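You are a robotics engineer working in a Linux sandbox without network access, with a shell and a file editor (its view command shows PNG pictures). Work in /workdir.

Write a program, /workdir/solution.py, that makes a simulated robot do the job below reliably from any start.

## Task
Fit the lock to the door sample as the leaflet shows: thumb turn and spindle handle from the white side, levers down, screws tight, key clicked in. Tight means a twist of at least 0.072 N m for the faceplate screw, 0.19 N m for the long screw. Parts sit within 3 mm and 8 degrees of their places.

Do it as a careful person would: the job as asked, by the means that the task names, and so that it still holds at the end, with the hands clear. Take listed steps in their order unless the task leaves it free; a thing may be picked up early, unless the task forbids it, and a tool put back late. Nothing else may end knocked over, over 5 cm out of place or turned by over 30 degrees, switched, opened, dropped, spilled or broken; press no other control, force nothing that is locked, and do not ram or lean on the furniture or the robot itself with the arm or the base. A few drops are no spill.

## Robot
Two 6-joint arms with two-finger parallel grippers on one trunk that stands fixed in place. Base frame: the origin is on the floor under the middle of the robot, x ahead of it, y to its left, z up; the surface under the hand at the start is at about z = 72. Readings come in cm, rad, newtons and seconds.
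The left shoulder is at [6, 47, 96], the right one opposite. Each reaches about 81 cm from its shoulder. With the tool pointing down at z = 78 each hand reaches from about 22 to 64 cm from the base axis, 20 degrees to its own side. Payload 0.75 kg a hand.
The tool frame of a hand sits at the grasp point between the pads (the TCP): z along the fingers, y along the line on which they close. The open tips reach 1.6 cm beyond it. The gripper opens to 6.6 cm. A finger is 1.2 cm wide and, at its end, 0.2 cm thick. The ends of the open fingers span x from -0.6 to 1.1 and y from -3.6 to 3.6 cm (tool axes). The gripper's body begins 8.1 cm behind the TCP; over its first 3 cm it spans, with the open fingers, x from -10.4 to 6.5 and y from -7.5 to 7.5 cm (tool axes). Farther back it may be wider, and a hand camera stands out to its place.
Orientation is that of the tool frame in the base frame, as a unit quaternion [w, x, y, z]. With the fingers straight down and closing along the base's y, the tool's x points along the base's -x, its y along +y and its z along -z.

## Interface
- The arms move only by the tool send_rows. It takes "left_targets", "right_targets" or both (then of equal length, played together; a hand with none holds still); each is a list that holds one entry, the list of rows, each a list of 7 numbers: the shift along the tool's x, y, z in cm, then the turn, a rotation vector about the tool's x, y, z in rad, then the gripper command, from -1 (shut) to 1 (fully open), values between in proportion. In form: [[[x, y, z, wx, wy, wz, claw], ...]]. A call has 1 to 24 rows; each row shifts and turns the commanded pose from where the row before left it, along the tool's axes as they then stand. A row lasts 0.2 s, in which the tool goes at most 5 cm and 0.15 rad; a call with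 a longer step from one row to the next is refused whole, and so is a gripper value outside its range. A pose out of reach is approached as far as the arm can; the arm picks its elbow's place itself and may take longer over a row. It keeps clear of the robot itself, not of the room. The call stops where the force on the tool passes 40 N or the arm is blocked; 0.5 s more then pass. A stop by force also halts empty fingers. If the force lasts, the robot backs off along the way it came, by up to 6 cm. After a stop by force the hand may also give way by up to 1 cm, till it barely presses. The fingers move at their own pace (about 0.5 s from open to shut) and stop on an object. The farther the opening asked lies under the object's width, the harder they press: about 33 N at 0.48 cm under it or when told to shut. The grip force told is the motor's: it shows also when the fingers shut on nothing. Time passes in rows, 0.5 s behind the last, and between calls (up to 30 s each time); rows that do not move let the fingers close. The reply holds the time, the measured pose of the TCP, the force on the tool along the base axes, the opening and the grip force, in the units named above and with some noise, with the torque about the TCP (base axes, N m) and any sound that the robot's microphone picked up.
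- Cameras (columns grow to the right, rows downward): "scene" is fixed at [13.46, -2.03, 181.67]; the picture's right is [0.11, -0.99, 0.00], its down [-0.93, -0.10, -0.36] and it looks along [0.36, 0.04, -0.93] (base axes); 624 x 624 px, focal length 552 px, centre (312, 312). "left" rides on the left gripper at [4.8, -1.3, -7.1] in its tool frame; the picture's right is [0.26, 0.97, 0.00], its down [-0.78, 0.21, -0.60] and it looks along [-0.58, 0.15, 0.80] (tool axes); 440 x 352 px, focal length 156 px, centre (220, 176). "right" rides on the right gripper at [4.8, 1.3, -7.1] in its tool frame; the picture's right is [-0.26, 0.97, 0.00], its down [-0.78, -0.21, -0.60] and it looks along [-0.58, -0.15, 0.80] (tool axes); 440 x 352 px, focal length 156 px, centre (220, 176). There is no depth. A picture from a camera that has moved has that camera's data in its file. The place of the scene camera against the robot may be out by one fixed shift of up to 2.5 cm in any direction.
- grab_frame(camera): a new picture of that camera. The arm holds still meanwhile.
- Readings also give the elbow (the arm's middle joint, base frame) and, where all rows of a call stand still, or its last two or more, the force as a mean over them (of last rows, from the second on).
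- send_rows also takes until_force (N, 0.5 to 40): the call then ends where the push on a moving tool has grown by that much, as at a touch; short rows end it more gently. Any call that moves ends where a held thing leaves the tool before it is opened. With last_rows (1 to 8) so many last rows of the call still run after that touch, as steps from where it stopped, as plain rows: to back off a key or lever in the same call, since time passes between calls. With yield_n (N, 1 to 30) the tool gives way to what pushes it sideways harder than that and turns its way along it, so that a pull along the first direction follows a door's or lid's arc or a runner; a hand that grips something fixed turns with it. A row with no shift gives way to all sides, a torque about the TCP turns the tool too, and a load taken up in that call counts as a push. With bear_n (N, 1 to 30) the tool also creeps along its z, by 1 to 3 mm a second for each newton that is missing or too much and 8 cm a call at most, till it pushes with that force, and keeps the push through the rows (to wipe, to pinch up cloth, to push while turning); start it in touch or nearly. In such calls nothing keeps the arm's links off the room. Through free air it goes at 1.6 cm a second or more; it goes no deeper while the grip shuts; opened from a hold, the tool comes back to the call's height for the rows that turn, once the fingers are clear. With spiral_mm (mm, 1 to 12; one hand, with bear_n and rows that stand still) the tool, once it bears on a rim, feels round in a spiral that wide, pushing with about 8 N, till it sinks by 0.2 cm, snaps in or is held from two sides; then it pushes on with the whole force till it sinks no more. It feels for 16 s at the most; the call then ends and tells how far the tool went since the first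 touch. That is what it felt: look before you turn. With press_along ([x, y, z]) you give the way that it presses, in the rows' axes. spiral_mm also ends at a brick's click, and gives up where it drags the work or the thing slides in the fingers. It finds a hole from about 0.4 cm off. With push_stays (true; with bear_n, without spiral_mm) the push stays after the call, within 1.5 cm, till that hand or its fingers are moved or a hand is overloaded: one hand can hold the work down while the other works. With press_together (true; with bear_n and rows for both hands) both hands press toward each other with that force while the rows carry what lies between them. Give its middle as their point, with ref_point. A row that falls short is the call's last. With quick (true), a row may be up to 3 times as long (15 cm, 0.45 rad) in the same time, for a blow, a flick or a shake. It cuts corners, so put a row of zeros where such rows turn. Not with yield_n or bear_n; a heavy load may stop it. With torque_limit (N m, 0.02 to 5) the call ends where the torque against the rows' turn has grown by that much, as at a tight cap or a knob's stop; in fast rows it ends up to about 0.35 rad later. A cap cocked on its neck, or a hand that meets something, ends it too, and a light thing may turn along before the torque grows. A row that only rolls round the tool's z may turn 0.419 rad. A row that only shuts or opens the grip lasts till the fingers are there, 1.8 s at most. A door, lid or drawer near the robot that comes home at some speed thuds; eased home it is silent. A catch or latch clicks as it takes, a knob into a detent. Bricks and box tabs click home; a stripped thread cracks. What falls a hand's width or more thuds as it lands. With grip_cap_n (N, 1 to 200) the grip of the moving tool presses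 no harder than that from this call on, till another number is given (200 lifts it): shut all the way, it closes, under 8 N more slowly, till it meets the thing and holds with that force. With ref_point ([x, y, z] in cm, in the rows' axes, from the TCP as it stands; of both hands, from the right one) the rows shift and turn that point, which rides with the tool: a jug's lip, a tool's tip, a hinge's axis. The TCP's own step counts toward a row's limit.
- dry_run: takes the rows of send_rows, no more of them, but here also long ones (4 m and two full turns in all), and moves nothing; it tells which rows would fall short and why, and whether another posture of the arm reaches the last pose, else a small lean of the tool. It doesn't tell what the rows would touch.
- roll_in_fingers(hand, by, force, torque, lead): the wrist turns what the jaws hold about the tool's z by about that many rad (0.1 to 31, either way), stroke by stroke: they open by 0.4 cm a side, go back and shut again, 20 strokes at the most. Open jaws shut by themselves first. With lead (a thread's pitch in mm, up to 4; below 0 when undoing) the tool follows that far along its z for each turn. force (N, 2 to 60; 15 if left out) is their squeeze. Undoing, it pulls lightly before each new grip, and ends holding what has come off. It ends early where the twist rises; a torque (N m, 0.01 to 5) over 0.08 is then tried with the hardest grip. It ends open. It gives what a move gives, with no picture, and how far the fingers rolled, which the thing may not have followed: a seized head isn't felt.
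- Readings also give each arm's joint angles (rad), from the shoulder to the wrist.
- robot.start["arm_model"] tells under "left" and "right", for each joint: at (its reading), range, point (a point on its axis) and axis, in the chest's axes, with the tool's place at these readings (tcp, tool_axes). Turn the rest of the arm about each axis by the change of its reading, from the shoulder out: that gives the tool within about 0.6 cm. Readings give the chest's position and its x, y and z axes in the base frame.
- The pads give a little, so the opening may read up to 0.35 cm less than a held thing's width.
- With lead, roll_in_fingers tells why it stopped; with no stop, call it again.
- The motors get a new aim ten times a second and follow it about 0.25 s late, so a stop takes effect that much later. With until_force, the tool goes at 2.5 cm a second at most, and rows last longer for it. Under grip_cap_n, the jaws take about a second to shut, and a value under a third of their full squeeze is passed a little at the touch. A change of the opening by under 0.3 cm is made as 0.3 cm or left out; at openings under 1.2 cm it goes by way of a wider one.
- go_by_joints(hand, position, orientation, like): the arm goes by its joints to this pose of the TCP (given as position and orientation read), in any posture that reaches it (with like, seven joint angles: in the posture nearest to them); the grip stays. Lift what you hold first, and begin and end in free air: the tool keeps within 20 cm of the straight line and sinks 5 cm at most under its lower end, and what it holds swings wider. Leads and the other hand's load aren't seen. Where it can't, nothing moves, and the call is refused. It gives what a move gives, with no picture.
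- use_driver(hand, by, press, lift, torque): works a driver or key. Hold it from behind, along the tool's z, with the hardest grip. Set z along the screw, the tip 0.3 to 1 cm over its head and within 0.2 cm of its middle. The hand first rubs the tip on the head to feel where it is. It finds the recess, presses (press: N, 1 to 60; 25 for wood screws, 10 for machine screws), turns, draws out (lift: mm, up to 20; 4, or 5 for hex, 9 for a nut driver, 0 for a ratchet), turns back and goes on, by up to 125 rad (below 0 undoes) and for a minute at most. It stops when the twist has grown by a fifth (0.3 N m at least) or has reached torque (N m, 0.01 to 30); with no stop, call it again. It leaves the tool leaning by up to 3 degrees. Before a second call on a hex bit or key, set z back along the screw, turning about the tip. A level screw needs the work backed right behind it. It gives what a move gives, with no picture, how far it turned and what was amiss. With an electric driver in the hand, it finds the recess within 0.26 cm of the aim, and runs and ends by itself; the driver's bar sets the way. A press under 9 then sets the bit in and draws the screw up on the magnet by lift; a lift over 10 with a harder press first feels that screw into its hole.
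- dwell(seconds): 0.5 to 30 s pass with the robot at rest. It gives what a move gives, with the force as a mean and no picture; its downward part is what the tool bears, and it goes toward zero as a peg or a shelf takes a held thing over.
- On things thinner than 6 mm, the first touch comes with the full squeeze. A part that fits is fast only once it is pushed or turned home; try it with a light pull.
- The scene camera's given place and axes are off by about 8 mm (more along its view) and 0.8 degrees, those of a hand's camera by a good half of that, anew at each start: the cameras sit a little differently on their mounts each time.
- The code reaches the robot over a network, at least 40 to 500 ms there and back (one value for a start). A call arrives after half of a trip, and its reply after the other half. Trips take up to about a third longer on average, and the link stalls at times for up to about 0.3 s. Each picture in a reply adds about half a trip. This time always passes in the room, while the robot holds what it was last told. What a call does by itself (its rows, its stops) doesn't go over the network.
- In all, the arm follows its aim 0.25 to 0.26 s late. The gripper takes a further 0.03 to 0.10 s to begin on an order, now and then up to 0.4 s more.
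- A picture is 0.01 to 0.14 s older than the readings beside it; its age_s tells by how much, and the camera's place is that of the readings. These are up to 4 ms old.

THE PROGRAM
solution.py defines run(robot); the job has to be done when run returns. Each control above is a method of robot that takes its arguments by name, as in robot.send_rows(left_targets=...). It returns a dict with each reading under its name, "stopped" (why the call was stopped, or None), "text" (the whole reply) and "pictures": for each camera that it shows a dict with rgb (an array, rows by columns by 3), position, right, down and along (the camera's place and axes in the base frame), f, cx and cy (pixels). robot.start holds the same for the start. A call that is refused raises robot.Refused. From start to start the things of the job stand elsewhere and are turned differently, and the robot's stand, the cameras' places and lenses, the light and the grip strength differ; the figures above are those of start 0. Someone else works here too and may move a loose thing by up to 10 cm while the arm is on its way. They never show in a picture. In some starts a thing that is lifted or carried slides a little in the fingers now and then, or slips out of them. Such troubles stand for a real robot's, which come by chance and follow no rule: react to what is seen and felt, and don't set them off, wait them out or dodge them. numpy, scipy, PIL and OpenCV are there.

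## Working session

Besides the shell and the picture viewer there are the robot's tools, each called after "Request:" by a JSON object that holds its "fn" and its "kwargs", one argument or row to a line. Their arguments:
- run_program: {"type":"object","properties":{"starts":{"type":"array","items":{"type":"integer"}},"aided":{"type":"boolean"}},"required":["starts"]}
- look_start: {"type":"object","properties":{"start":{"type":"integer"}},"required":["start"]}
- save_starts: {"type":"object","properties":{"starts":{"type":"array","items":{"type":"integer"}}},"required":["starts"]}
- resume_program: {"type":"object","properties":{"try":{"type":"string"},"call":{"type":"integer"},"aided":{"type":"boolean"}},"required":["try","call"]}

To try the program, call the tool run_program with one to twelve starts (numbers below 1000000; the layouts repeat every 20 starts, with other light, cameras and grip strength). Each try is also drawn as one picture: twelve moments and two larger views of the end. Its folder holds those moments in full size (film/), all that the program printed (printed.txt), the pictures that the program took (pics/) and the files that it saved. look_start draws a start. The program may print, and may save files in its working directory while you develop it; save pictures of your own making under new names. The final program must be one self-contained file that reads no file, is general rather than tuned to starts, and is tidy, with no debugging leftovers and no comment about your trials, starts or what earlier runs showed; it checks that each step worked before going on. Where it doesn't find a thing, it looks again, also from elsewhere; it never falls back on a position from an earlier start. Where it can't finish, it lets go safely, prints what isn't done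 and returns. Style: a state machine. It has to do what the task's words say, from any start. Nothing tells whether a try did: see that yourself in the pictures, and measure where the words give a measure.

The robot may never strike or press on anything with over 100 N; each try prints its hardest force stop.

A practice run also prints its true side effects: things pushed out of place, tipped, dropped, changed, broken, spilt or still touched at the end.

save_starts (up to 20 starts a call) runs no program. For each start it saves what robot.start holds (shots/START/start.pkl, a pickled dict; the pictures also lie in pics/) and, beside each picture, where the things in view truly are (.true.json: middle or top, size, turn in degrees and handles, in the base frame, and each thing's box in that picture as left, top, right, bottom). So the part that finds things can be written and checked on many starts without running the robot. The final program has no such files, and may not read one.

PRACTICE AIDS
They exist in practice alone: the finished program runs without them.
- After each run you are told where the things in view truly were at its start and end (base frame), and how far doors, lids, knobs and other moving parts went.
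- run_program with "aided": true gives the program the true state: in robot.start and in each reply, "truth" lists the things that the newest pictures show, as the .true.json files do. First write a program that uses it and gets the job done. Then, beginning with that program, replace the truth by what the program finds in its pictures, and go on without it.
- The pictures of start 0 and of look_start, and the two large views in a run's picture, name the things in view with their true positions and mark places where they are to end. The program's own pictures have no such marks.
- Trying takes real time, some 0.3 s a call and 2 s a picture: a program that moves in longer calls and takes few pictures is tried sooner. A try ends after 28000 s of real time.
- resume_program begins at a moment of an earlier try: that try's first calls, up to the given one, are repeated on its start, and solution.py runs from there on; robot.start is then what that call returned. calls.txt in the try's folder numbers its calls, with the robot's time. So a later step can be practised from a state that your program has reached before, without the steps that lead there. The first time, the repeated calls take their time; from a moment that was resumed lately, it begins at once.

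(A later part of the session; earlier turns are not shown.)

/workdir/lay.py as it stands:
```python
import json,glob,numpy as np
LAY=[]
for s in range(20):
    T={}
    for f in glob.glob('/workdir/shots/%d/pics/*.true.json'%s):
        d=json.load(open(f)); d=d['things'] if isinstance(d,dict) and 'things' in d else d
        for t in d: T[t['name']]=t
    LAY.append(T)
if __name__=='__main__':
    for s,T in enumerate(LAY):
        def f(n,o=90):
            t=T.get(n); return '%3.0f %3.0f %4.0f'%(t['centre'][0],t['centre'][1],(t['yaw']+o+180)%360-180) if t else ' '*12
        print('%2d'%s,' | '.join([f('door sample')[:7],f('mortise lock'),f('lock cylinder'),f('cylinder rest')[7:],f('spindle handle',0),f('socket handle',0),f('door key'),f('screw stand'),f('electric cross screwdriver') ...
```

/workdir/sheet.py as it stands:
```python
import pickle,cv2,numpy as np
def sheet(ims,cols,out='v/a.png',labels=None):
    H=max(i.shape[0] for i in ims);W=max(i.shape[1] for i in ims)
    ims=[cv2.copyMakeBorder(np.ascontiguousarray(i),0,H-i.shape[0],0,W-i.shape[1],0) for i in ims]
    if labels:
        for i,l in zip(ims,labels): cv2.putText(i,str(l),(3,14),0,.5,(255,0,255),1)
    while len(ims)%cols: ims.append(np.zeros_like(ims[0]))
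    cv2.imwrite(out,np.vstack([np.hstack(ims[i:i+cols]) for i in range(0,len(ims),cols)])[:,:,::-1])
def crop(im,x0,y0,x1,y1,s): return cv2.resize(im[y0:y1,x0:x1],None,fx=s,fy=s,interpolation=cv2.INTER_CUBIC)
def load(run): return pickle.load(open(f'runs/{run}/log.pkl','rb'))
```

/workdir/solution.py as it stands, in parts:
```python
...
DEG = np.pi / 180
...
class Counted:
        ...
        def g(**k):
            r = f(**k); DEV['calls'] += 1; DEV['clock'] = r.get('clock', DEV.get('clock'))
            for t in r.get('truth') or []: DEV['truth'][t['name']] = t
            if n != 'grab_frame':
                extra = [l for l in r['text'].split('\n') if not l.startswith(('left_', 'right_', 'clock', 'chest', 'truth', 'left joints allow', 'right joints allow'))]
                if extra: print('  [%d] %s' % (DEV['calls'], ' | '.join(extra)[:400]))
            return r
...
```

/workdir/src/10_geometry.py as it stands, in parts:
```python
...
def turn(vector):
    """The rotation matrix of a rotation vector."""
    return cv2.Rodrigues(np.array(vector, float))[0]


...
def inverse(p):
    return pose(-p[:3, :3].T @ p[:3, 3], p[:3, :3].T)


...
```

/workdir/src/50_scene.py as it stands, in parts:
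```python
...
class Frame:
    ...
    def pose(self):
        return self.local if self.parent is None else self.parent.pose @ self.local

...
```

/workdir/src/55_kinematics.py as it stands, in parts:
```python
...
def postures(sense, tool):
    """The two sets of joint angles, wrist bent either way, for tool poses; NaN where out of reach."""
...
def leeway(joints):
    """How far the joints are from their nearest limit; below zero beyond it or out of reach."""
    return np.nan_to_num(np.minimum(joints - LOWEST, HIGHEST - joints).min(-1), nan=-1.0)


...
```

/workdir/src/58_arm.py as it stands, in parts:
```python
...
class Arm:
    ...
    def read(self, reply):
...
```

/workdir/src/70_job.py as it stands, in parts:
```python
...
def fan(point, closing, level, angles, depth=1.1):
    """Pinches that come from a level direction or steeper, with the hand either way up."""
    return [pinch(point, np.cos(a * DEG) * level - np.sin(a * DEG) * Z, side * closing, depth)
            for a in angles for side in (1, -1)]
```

Request:
{"fn": "resume_program", "kwargs": {
  "try": "033_start0",
  "call": 79,
  "aided": true
}}

```text
start 0: the program ran to its end; ended at 272 s after 62 calls; force stops 0; side effects: wj cylinder is still touched; picture: runs/043_start0/film.png
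truly, at the start (base frame, cm): mortise lock middle [51.9, 18.2, 77.5], turned -72.0 degrees; lock cylinder middle [58.0, 41.4, 74.5], turned -154.0 degrees; spindle handle middle [43.4, 37.2, 72.9], turned 12.0 degrees; socket handle middle [35.9, -19.5, 72.9], turned 26.0 degrees; door key middle [68.4, -18.6, 74.4], turned -98.0 degrees; door sample middle [52.0, 0.0, 81.2], turned -90.0 degrees; lock holder middle [51.9, 18.2, 74.0], turned -72.0 degrees; screw stand middle [49.0, -37.5, 74.2], turned -57.0 degrees; electric cross screwdriver middle [68.3, -35.5, 87.9], turned -77.0 degrees
truly, at the end (base frame, cm): mortise lock middle [52.0, 0.0, 87.7], turned -90.0 degrees; lock cylinder middle [48.2, 1.4, 85.4], turned -90.0 degrees; spindle handle middle [43.4, 37.2, 72.9], turned 12.0 degrees; socket handle middle [35.9, -19.5, 72.9], turned 26.0 degrees; door key middle [68.4, -18.6, 74.4], turned -98.0 degrees; door sample middle [52.0, 0.0, 81.2], turned -90.0 degrees; lock holder middle [51.8, 18.3, 74.0], turned -72.0 degrees; key rest middle [68.3, -18.7, 73.0], turned -98.0 degrees; cylinder rest middle [58.5, 40.4, 73.0], turned -87.0 degrees; screw stand middle [49.0, -37.5, 74.2], turned -57.0 degrees; leaflet middle [80.3, 26.9, 85.3], turned -96.0 degrees; electric cross screwdriver middle [68.3, -35.5, 87.9], turned -77.0 degrees; way bar (green end pushed in: it drives in; red: o middle [67.8, -35.6, 82.8], slid to 0.5 (shut -0.5, open 0.5); tool block middle [68.4, -35.5, 75.5], turned -77.0 degrees
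truly, parts that move: way bar (green end pushed in: it drives in; red: o slides from -5 (shut) to 5 (open) mm: 5 at the start, 5 to 5 on the way, 5 at the end
  fit0 c83 l cylinder 0.70/123 [-0.33 -0.09 -0.01 | -0.1 0.2 -0.2] chi 2.8
  fit1 c85 l cylinder 0.72/138 [-0.04 -0.00 -0.03 | 0.1 0.0 -0.0] chi 0.9
  fit2 c91 l cylinder 0.65/150 [-0.04 0.03 0.03 | -0.3 0.9 -0.2] chi 1.0
  fit3 c96 r door 0.77/339 [-0.03 -0.01 0.04 | 0.0 0.2 -0.1] chi 1.0
  fit4 c96 r cylinder 0.72/116 [-0.06 0.00 0.02 | 0.3 -0.7 -0.0] chi 1.2
  fit5 c97 l door 0.89/296 [0.09 0.03 0.02 | 0.1 0.0 0.2] chi 1.7
  fit6 c97 l cylinder 0.74/149 [-0.01 0.00 -0.01 | 0.1 0.2 -0.1] chi 0.9
enter 0 [-0.24 -0.02 -0.63] [ 0.04 -0.01 -0.25] [ 0.12 -0.02  0.53]
left 0.0050692335068936 [0.11 0.27 6.22]
  fit7 c114 l door 0.85/418 [0.01 0.02 -0.01 | -0.0 0.1 -0.1] chi 0.8
  fit8 c114 l cylinder 0.55/46 [0.05 0.29 -0.17 | -0.8 -0.2 -0.5] chi 3.1
== cylin  call 117  t=230.5  cpu 5
  fit9 c120 l door 0.92/139 [0.09 0.09 -0.01 | 0.1 -0.2 0.0] chi 1.1
  fit10 c120 l cylinder 0.58/59 [-0.00 0.04 0.04 | -0.3 -0.0 0.2] chi 0.9
[([48.2, 1.6, 85.4], -91.0, 89), ([52.0, 0.0, 81.2], -90.0, 0)] [-3.35  0.07 13.65]
  fit11 c125 r door 0.77/413 [0.16 -0.05 0.03 | -0.3 -0.4 -0.2] chi 2.4
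  fit12 c131 l door 0.85/295 [-0.03 -0.16 0.12 | -0.3 0.2 -0.1] chi 2.3
   lean r [0. 4. 0.] [0.04 0.00 -0.01 | -0.1 0.0 -0.1] [-1. -7.  1.]
   lean l [-0. -4. -0.] [0.28 0.27 -0.01 | -0.1 -0.0 0.5] [0. 9. 4.]
   lean r [0. 8. 0.] [0.04 0.01 -0.00 | 0.0 0.0 -0.0] [ -2. -15.   4.]
   lean l [-0. -8. -0.] [0.26 0.26 -0.00 | -0.1 -0.1 0.5] [ 2. 12. -2.]
   lean r [ 0. 12.  0.] [0.04 0.02 0.03 | 0.0 0.0 -0.0] [ 12. -12.  -6.]
   lean l [ -0. -12.  -0.] [0.25 0.23 0.07 | -0.2 0.1 0.4] [ 3. 19. -4.]
  [140] stopped in row 4 (right hand): the arm was blocked (hand on something outside); the commanded pose is now the measured one
Traceback (most recent call last):
  File "solution.py", line 1388, in run
  File "solution.py", line 1577, in develop
  File "solution.py", line 1542, in _logged_lean
  File "solution.py", line 1161, in lean
  File "solution.py", line 1398, in _logged_follow
  File "solution.py", line 1115, in follow
  File "solution.py", line 1086, in send
<run_path>.Trouble: stopped in row 4 (right hand): the arm was blocked (hand on something outside); the commanded pose is now the measured one
cpu 6
```

```bash
cd /workdir
cat > t_r.py <<'EOF'
from dev import *
from lay import LAY
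exec(open('src/70_job.py').read())
def ok(sense,T): return leeway(postures(sense,inverse(pose((6,-47*sense,96)))@T)).max(0)
def need(sense,where,pt,level,closing):
    for m in range(0,70,3):
        for sg in (1,-1):
            R=turn(Z*m*sg*DEG); G=np.array(fan(pt,R@closing,R@level,(25,30,35),1.0))[::1]
            G=np.array([g for g in G if g[2,0]<0])
            T=where@G; j=postures(sense,inverse(pose((6,-47*sense,96)))@T); e=np.nan_to_num(j[...,2],nan=0)
            if ((leeway(j)>0.08)).any(): return m*sg
for s,T in enumerate(LAY):
    c=T['lock cylinder']['centre']; k=T['door key']; kw=pose(k['centre'],turn(Z*(k['yaw']+90)*DEG))@pose((0,.15,0))
    print(s,c[:2],[need(-1,pose(c,turn(Z*y*DEG))@pose((.5,-1.4,0)),(0,4.8,0),-Y,X) for y in (-25,-10,0,10,25)],'| key',k['centre'][:2],round(k['yaw']+90),need(1,kw,(0,-1.7,0),Y,X),'C',need(1,kw,(0,-.15,0),X,Y))
EOF
python3 t_r.py
```

```text
0 [58.0, 41.4] [36, 18, 6, 0, 0] | key [68.4, -18.6] -8 -36 C 15
1 [49.5, 31.5] [0, 0, 0, 0, 0] | key [50.5, -25.0] -3 0 C 0
2 [66.7, 45.1] [69, 51, 39, 27, 9] | key [64.3, -18.7] 7 -33 C 0
3 [62.9, 37.3] [48, 33, 21, 9, 0] | key [59.9, -18.6] -17 0 C 0
4 [65.7, 34.1] [57, 39, 27, 15, 0] | key [67.1, -17.9] 3 -42 C 0
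5 [55.3, 42.5] [27, 12, 0, 0, 0] | key [67.0, -17.1] -3 -36 C 6
6 [62.0, 42.2] [51, 33, 21, 9, 0] | key [54.3, -10.3] 27 -27 C 0
7 [57.5, 32.1] [30, 12, 0, 0, 0] | key [62.3, -28.9] -1 -12 C 0
8 [67.3, 31.0] [63, 45, 33, 21, 3] | key [55.2, -18.8] 10 -3 C 0
9 [57.4, 38.4] [33, 15, 3, 0, 0] | key [59.3, -14.9] -29 0 C 12
10 [61.4, 44.5] [51, 33, 21, 9, 0] | key [53.3, -18.4] -9 0 C 0
11 [54.2, 43.0] [24, 9, 0, 0, 0] | key [67.6, -18.3] -3 -36 C 6
12 [56.3, 26.3] [24, 6, 0, 0, 0] | key [54.8, -20.4] 37 -30 C 0
13 [58.9, 38.3] [36, 18, 6, 0, 0] | key [70.2, -19.8] 4 -60 C 15
14 [61.2, 42.2] [48, 30, 18, 6, 0] | key [66.3, -13.1] 36 None C 0
15 [51.3, 47.1] [21, 3, 0, 0, 0] | key [63.3, -15.0] -39 0 C 33
16 [70.4, 36.3] [None, 60, 48, 36, 15] | key [60.5, -19.6] 16 -27 C 0
17 [57.5, 41.0] [33, 18, 6, 0, 0] | key [66.3, -15.8] 6 -45 C 0
18 [55.5, 34.9] [24, 6, 0, 0, 0] | key [58.0, -18.4] -9 0 C 0
19 [60.5, 45.1] [48, 30, 18, 6, 0] | key [53.0, -16.1] 30 -21 C 0
```

```bash
cd /workdir && ls && wc -l src/*.py *.py
```

```text
bot.py
dev.py
e0.py
e1.py
e10.py
e2.py
e3.py
e4.py
e5.py
e6.py
e7.py
e8.py
e9.py
fs.py
hooks.py
kin.py
lay.py
main.py
mdl.py
mk.py
mont.py
old
pics
runs
sheet.py
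shots
solution.py
src
start0
t_b.py
t_f.py
t_q.py
t_r.py
v
     93 src/10_geometry.py
    148 src/20_shape.py
    158 src/30_models.py
    206 src/40_vision.py
    126 src/50_scene.py
     82 src/55_kinematics.py
    371 src/58_arm.py
    104 src/70_job.py
     92 bot.py
     55 dev.py
    151 e0.py
     23 e1.py
     27 e10.py
     27 e2.py
     14 e3.py
     12 e4.py
     27 e5.py
     19 e6.py
      5 e7.py
     10 e8.py
     19 e9.py
      8 fs.py
    114 hooks.py
     52 kin.py
     13 lay.py
     26 main.py
    123 mdl.py
     11 mk.py
     15 mont.py
     10 sheet.py
   1584 solution.py
     30 t_b.py
     28 t_f.py
     27 t_q.py
     14 t_r.py
   3824 total
```

```bash
cd /workdir && cat src/10_geometry.py src/20_shape.py src/30_models.py
```

```text
import cv2
import numpy as np
from scipy.sparse.csgraph import dijkstra
from scipy.spatial.distance import cdist
from scipy.spatial.transform import Rotation
from scipy.special import erfcx

# ----------------------------------------------------------------------------
# Geometry. Lengths are in cm, poses are 4 x 4 matrices.
# ----------------------------------------------------------------------------

X, Y, Z = np.eye(3)
DEG = np.pi / 180
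BENCH = 72.0


def unit(v):
    v = np.asarray(v, float)
    return v / np.maximum(np.linalg.norm(v, axis=-1, keepdims=True), 1e-9)


def turn(vector):
    """The rotation matrix of a rotation vector."""
    return cv2.Rodrigues(np.array(vector, float))[0]


def turn_vector(matrix):
    return Rotation.from_matrix(matrix).as_rotvec()


def pose(position=(0, 0, 0), rotation=None):
    result = np.eye(4)
    result[:3, 3] = position
    if rotation is not None:
        result[:3, :3] = rotation
    return result


def inverse(p):
    return pose(-p[:3, :3].T @ p[:3, 3], p[:3, :3].T)


def place(p, points):
    return np.asarray(points, float) @ p[:3, :3].T + p[:3, 3]


def axes(z, x):
    """The rotation whose z is along z and whose x is as near to x as that allows."""
    z = unit(z)
    x = unit(np.asarray(x, float) - z * np.dot(x, z))
    return np.column_stack([x, np.cross(z, x), z])


def nudged(p, step):
    """The pose shifted by step[:3] and turned about its own origin by step[3:]."""
    return pose(p[:3, 3] + step[:3], turn(step[3:]) @ p[:3, :3])


def shifted(p, shift):
    return pose(p[:3, 3] + shift, p[:3, :3])


def difference(a, b):
    """The step that takes pose b to pose a."""
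    return np.r_[a[:3, 3] - b[:3, 3], turn_vector(a[:3, :3] @ b[:3, :3].T)]


def between(a, b, share):
    return nudged(a, share * difference(b, a))


def heading(p):
    return np.arctan2(p[1, 0], p[0, 0])


def cross_matrix(v):
    return np.array([[0, -v[2], v[1]], [v[2], 0, -v[0]], [-v[1], v[0], 0]])


def carry(lever):
    """Maps a step at one point of a body to the step at the point `lever` away."""
    result = np.eye(6)
    result[:3, 3:] = -cross_matrix(lever)
    return result


def doubt(shift, angle, rotation=None, lever=(0, 0, 0)):
    """Covariance of a step: cm and degrees along given axes, at `lever` from the pivot."""
    basis = np.diag(np.r_[np.ones(3) * shift, np.ones(3) * angle * DEG] + 1e-5)
    if rotation is not None:
        basis = np.kron(np.eye(2), rotation) @ basis
    basis = carry(lever) @ basis
    return basis @ basis.T


# ----------------------------------------------------------------------------
# Shapes: the edges that a camera sees of a thing, and the solids that hide them.
# ----------------------------------------------------------------------------

# What changes across an edge, from inside to outside, in (light, red - blue, red - green).
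ANY, DARK, GREY, WARM, RED, BRIGHT = range(6)
CUES = np.array([[0, 0, 0], [1, 0, 0], [0, 1, 0], [0, -1, 0], [0, 0, -1], [-1, 0, 0]], np.float32)


class Shape:
    STEP = 0.2

    def __init__(self):
        self.marks = np.zeros((0, 18))   # point, tangent, two face normals, outward, cue, weight, length
        self.rods = np.zeros((0, 16))    # centre, tangent, two face normals, radius, cue, weight, length
        self.solids = []                 # (pose, half sizes, is it round about its z)

    def mark(self, points, tangents, faces, outward, cue, weight, length):
        rows = np.zeros((len(points), 18))
        for i, part in enumerate((points, tangents, faces[0], faces[1], outward)):
            rows[:, 3 * i:3 * i + 3] = part
        rows[:, 15:] = cue, weight, length
        self.marks = np.vstack([self.marks, rows])

    def spaced(self, a, b):
        a, b = np.array(a, float), np.array(b, float)
        length = np.linalg.norm(b - a)
        count = max(2, int(length / self.STEP + 0.3))
        return a + (np.arange(count)[:, None] + 0.5) / count * (b - a), unit(b - a), length / count

    def edge(self, a, b, face, other, cue=ANY, weight=1.0):
        """A straight edge between two faces."""
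        points, tangent, length = self.spaced(a, b)
        self.mark(points, tangent, (face, other), unit(np.add(face, other)), cue, weight, length)

    def border(self, a, b, face, outward, cue=ANY, weight=1.0):
        """A straight border of a patch or hole that lies in a face."""
        points, tangent, length = self.spaced(a, b)
        self.mark(points, tangent, (face, face), outward, cue, weight, length)

    def outline(self, corners, face, cue=ANY, weight=1.0, closed=True):
        corners = np.array(corners, float)
        for a, b in list(zip(corners, np.roll(corners, -1, 0)))[:None if closed else -1]:
            outward = unit(np.cross(b - a, face))
            self.border(a, b, face, outward * np.sign(outward @ (a - corners.mean(0))), cue, weight)

    def ring(self, centre, face, radius, cue=DARK, weight=1.0, rim=False, arc=np.pi):
        """A round hole in a face or, with rim, the rim of a round end; arc counts from x."""
        frame = axes(face, X if abs(face[0]) < 0.9 else Y)
        count = max(12, int(2 * arc * radius / self.STEP * 1.5))
        angles = ((np.arange(count) + 0.5) / count * 2 - 1) * arc
        outward = np.outer(np.cos(angles), frame[:, 0]) + np.outer(np.sin(angles), frame[:, 1])
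        self.mark(np.add(centre, radius * outward), np.cross(face, outward),
                  (face, outward if rim else face), unit(outward + face) if rim else outward,
                  cue, weight, 2 * arc * radius / count)

    def box(self, low, high):
        low, high = np.minimum(low, high), np.maximum(low, high)
        self.solids.append((pose((low + high) / 2), (high - low) / 2, False))

    def block(self, low, high, cue=ANY, weight=1.0, without=(), rounding=0.0):
        """A box with its edges, but for those of the faces whose normals are in `without`."""
        low, high = np.minimum(low, high), np.maximum(low, high)
        self.box(low + 0.3 * rounding, high - 0.3 * rounding)
        low, high = low + rounding, high - rounding
        for along in range(3):
            i, j = (along + 1) % 3, (along + 2) % 3
            for si, sj in ((-1, -1), (-1, 1), (1, -1), (1, 1)):
                faces = si * np.eye(3)[i], sj * np.eye(3)[j]
                if any(face @ normal > 0.5 for face in faces for normal in without):
                    continue
                a = np.where(faces[0] + faces[1] > 0, high, low)
                b = np.where(np.eye(3)[along] > 0, high, a)
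                if rounding:
                    self.rod(a, b, rounding, cue, weight, faces)
                else:
                    self.edge(a, b, *faces, cue, weight)

    def rod(self, a, b, radius, cue=ANY, weight=1.0, faces=None):
        """A round bar, or a rounded edge between two faces; its outline depends on the view."""
        points, tangent, length = self.spaced(a, b)
        rows = np.zeros((len(points), 16))
        rows[:, :3], rows[:, 3:6], rows[:, 12:] = points, tangent, (radius, cue, weight, length)
        rows[:, 6:12] = np.ravel(faces) if faces else 0
        self.rods = np.vstack([self.rods, rows])
        if not faces:
            frame = axes(tangent, X if abs(tangent[0]) < 0.9 else Y)
            half = np.array([radius, radius, length * len(points) / 2])
            self.solids.append((pose(points.mean(0), frame), half, True))

    def joined(self, other, where):
        """This shape together with another that sits at a pose in it."""
        result, marks, rods = Shape(), other.marks.copy(), other.rods.copy()
        for rows, vectors in ((marks, 5), (rods, 4)):
            for i in range(vectors):
                rows[:, 3 * i:3 * i + 3] = rows[:, 3 * i:3 * i + 3] @ where[:3, :3].T
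            rows[:, :3] += where[:3, 3]
        result.marks, result.rods = np.vstack([self.marks, marks]), np.vstack([self.rods, rods])
        result.solids = self.solids + other.solids_at(where)
        return result

    def solids_at(self, where):
        return [(where @ frame, half, is_round) for frame, half, is_round in self.solids]

    def balls(self, where):
        """Small balls (x, y, z, radius) along the edges."""
        rows = np.vstack([np.column_stack([self.marks[:, :3], np.full(len(self.marks), 0.1)]), self.rods[:, [0, 1, 2, 12]]])
        rows = rows[np.unique(np.round(rows[:, :3] / 2.2), axis=0, return_index=True)[1]]
        return np.column_stack([place(where, rows[:, :3]), rows[:, 3]])

    def edges_from(self, eye):
        """Rows of point, tangent, outward, cue, weight, length; and which of them face the eye."""
        m, r = self.marks, self.rods
        view = unit(eye - m[:, :3])
        one, two = (view * m[:, 6:9]).sum(1), (view * m[:, 9:12]).sum(1)
        flat = (m[:, 6:9] == m[:, 9:12]).all(1)
        crease = ~flat & (np.minimum(one, two) > 0.05)
        rows = [np.column_stack([m[:, :6], m[:, 12:15], np.where(crease, ANY, m[:, 15]),
                                 m[:, 16] * np.where(crease, 0.4, 1.0), m[:, 17]])]
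        facing = [np.maximum(one, two) > np.where(flat, 0.2, 0.03)]
        across = eye - r[:, :3]
        across -= r[:, 3:6] * (across * r[:, 3:6]).sum(1, keepdims=True)
        lean = np.minimum(r[:, 12:13] / (np.linalg.norm(across, axis=1, keepdims=True) + 1e-9), 1.0)
        for side in (-1, 1):
            outward = lean * unit(across) + side * np.sqrt(1 - lean ** 2) * np.cross(r[:, 3:6], unit(across))
            rows.append(np.column_stack([r[:, :3] + r[:, 12:13] * outward, r[:, 3:6], outward, r[:, 13:]]))
            within = np.minimum((outward * r[:, 6:9]).sum(1), (outward * r[:, 9:12]).sum(1)) >= 0
            facing.append(within & (lean[:, 0] < 0.8))
        return np.vstack(rows), np.concatenate(facing)


def hidden(eye, points, solids, inset=0.02):
    """Which of the points lie behind one of the solids."""
    result = np.zeros(len(points), bool)
    for frame, half, is_round in solids:
        half = half - inset
        start = (eye - frame[:3, 3]) @ frame[:3, :3]
        ray = (points - eye) @ frame[:3, :3] + 1e-12
        first, last = (-half - start) / ray, (half - start) / ray
        enter, leave = np.minimum(first, last).max(1), np.maximum(first, last).min(1)
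        if is_round:
            a, b = (ray[:, :2] ** 2).sum(1), ray[:, :2] @ start[:2]
            root = np.sqrt(np.maximum(b * b - a * (start[:2] @ start[:2] - half[0] ** 2), 0))
            enter, leave = np.maximum(enter, (-b - root) / a), np.minimum(leave, (root - b) / a)
        result |= np.maximum(enter, 0) < np.minimum(leave, 1)
    return result


# ----------------------------------------------------------------------------
# The things of the job.
# ----------------------------------------------------------------------------

DOOR_TOP, PLATE_FACE, HOLE_HEIGHT = 18.5, 2.92, 13.5
PILOT_X, LONG_SCREW_X, SPINDLE_X, CYLINDER_X = 10.1, -5.2, 3.5, -3.5
NECK, LEVER, TUBE, SPINDLE = 4.65, 10.85, 0.95, 7.6
FINGERTIP = np.array([0.35, 0, 1.1])


def door_shape(lock_in=False):
    """Origin under the middle of the base; y to the white side, x to the spindle's end."""
    s, floor = Shape(), DOOR_TOP - 0.3
    s.block((-14.5, -8.5, 0), (14.5, 8.5, 1.9), DARK, 0.5, without=[-Z])
    s.block((-13.52, -1.97, 1.9), (13.52, 1.97, floor), without=[Z])
    if not lock_in:
        s.outline([(-11.62, -1.2, DOOR_TOP), (11.62, -1.2, DOOR_TOP),
                   (11.62, 1.2, DOOR_TOP), (-11.62, 1.2, DOOR_TOP)], Z, ANY, 0.5)
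        s.outline([(-7.66, -0.8, floor), (7.66, -0.8, floor), (7.66, 0.8, floor), (-7.66, 0.8, floor)], Z, DARK)
    for side in (-1, 1):
        face = side * PLATE_FACE
        s.edge((-13.52, side * 1.97, DOOR_TOP), (13.52, side * 1.97, DOOR_TOP), Z, side * Y)
        s.edge((side * 13.52, -1.97, DOOR_TOP), (side * 13.52, 1.97, DOOR_TOP), Z, side * X)
        s.box((-13.52, side * 1.2, floor), (13.52, side * 1.97, DOOR_TOP))
        s.box((side * 11.62, -1.97, floor), (side * 13.52, 1.97, DOOR_TOP))
        s.box((-8.5, side * 1.97, 11.5), (7.5, face, 15.5))
        s.outline([(-8.5, face, 11.5), (7.5, face, 11.5), (7.5, face, 15.5), (-8.5, face, 15.5)], side * Y)
        s.ring((SPINDLE_X, face, HOLE_HEIGHT), side * Y, 0.7, DARK, 2)
        s.ring((CYLINDER_X, face, HOLE_HEIGHT), side * Y, 0.93, DARK, 2, arc=2.4)
        s.outline([(-4.2, face, 12.91), (-6.08, face, 12.91), (-6.08, face, 14.09), (-4.2, face, 14.09)],
                  side * Y, DARK, 2, closed=False)
        if not lock_in:
            s.ring((side * PILOT_X, 0, floor), Z, 0.25, DARK, 2)
    return s


def lock_shape():
    """Origin in the middle of the faceplate's top; x to the latch."""
    s = Shape()
    s.box((-11.5, -1.11, -0.3), (11.5, 1.11, 0))
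    s.outline([(-11.5, -1.11, 0), (11.5, -1.11, 0), (11.5, 1.11, 0), (-11.5, 1.11, 0)], Z)
    s.ring((LONG_SCREW_X, 0, 0), Z, 0.28, DARK, 2)
    s.block((-2.15, -0.4, 0), (1.38, 0.4, 1.97), WARM, 2)
    s.border((4.3, -0.28, 1), (7.25, -0.28, 1), Z, -Y, WARM)
    s.border((4.3, 0.28, 0), (7.25, 0.28, 0), Z, Y, WARM)
    s.box((4.3, -0.28, 0), (7.25, 0, 0.8))
    for side, x in ((-1, 4.3), (1, 7.25)):
        s.ring((side * PILOT_X, 0, 0), Z, 0.3, ANY, 2)
        s.border((x, 0.28, 0), (x, -0.28, 1), unit(Y + Z), side * X, WARM)
    s.block((-7.5, -0.65, -7.4), (7.5, 0.65, -0.3), without=[Z])
    return s


def cylinder_shape():
    """Origin on the barrel's axis beside the screw hole; y to the thumb turn, x away from the tail."""
    s = Shape()
    s.STEP = 0.12
    s.rod((0, -2.75, 0), (0, 3.0, 0), 0.79, WARM)
    s.ring((0, -3.1, 0), -Y, 0.76, WARM, rim=True, arc=2.5)
    s.block((-2.47, -2.75, -0.48), (-0.6, 3.0, 0.48), WARM, without=[X])
    s.box((-2.4, -3.1, -0.4), (0.6, 0, 0.4))
    s.ring((-1.73, 0, 0.48), Z, 0.35, DARK, 2)
    s.rod((0, 3.0, 0), (0, 3.7, 0), 1.24, GREY, 0.5)
    s.ring((0, 3.0, 0), -Y, 1.24, GREY, 0.5, rim=True)
    s.ring((0, 3.7, 0), Y, 1.24, GREY, 0.5, rim=True)
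    s.block((-1.5, 3.72, -0.47), (1.5, 5.88, 0.47), GREY, 0.7, rounding=0.2)
    return s


def key_shape():
    """Origin at the shoulder; y along the blade, z across its flat."""
    s = Shape()
    s.STEP = 0.1
    s.block((-1.25, -2.9, -0.37), (1.25, -0.27, 0.37), RED, rounding=0.2)
    s.box((-0.44, -0.27, -0.11), (0.44, 2.6, 0.11))
    for z in (-0.11, 0.11):
        s.outline([(-0.44, 0.1, z), (-0.44, 2.6, z), (0.44, 2.6, z), (0.44, 0.1, z)], np.sign(z) * Z, GREY, 1.5, False)
    return s


def driver_shape():
    """Origin at the bit's tip; z up the body, x away from the end of the bar that stands out."""
    s = Shape()
    s.block((-2.1, -2.1, 11), (2.1, 2.1, 22), WARM, rounding=0.45)
    s.rod((0, 0, 8.6), (0, 0, 11), 1.3, DARK)
    s.ring((0, 0, 8.6), -Z, 1.3, DARK, rim=True)
    s.rod((0, 0, 0.5), (0, 0, 8.6), 0.3)
    for y in (-2.13, 2.13):
        s.outline([(-1.4, y, 11.5), (1.4, y, 11.5), (1.4, y, 19), (-1.4, y, 19)], np.sign(y) * Y, DARK)
    s.block((-3.3, -0.39, 9.8), (-1.3, 0.39, 10.6), RED, without=[X])
    return s


def screw_shape(length):
    """Origin on top of the head; z up."""
    s = Shape()
    s.STEP = 0.1
    s.ring((0, 0, 0), Z, 0.43, GREY, 3)
    s.rod((0, 0, -0.35), (0, 0, 0), 0.43)
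    s.rod((0, 0, 0.05 - length), (0, 0, -0.35), 0.23, GREY, 2)
    s.ring((0, 0, -length), -Z, 0.21, GREY, 1, rim=True)
    return s


def handle_shape(spindle):
    """Origin at the neck's free end; y along the neck to the bend, the lever along -z."""
    s = Shape()
    s.rod((0, 0, 0), (0, NECK - 1.5, 0), 0.8, GREY)
    s.rod((0, NECK, -1.5), (0, NECK, -LEVER), 0.8, GREY)
    s.ring((0, 0, 0), -Y, TUBE, GREY, 2, rim=True)
    s.ring((0, NECK, -LEVER), -Z, TUBE, GREY, 2, rim=True)
    s.box((-0.7, NECK - 1.5, -1.5), (0.7, NECK + 0.6, 0.6))
    if spindle:
        s.block((-0.35, -SPINDLE, -0.35), (0.35, 0, 0.35), GREY, without=[Y])
    return s


def block_shape(low, high, weight=0.3):
    s = Shape()
    s.block(low, high, ANY, weight, without=[-Z])
    return s


def finger_shape(opening):
    """The edges of the fingers that their own camera sees, in the tool's frame."""
    s = Shape()
    s.STEP = 0.1
    for side in (-1, 1):
        def inner(x, z):
            return np.array([x, side * (opening / 2 + 0.105 * (1.6 - z)), z])

        face = unit([0, -side, -0.105])
        s.border(inner(-0.1, 1.62), inner(0.81, 1.62), face, Z, DARK, 2)
        s.border(inner(-0.1, 1.62), inner(-2.56, -5), face, -X, DARK)
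        s.border(inner(1.07, -4.27), inner(1.97, -5.22), face, -X, DARK)
        s.border(inner(0.8, -5.51), inner(1.7, -5.51), face, Z, DARK)
        s.border(inner(0.92, -3.5), inner(1.07, -4.27), face, -X, DARK)
        s.border((0.81, side * (opening / 2 + 0.39), 1.62), (1.59, side * (opening / 2 + 1.91), -2.08), X, side * Y, DARK)
        for x in (-1.2, 0.02, 1.23):
            s.ring(inner(x, -6.14), face, 0.1, DARK, 0.5)
    return s


def finger_hull(opening, side):
    corners = np.array([(0.8, 0, 1.6), (-0.2, 0, 1.6), (0.8, 0.35, 1.6), (2.9, 0.7, -5), (2.9, 2.3, -5), (-2.6, 0.7, -5),
                        (2.5, 0.7, -6.5), (2.5, 2.3, -6.5), (-3, 0.7, -6.9), (-3, 2.3, -6.9)])
    return (corners + Y * opening / 2) * [1, side, 1]


def hand_balls(opening):
    """Balls (x, y, z, radius) that fill out the gripper, in the tool's frame."""
    finger = [(0.35, 0.2, 1.1, 0.55), (0.25, 0.5, 0, 0.85), (0.1, 0.9, -1.6, 1.35), (0, 1.3, -3.6, 2.0), (0, 1.7, -6, 2.4)]
    balls = [(x, side * (opening / 2 + y), z, r) for x, y, z, r in finger for side in (-1, 1)]
    balls += [(x, y, -9.7, 1.9) for x in (-2.2, 0, 2.2) for y in (-6, -3, 0, 3, 6)]
    balls += [(5, y, -8.3, 1.8) for y in (-1.2, 1.2)] + [(-8.2, y, -10.3, 2.6) for y in (-1.2, 1.2)]
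    return np.array(balls + [(-4, 0, -13, 2.5), (0, 0, -14, 3.5), (0, 0, -19, 4)])
```

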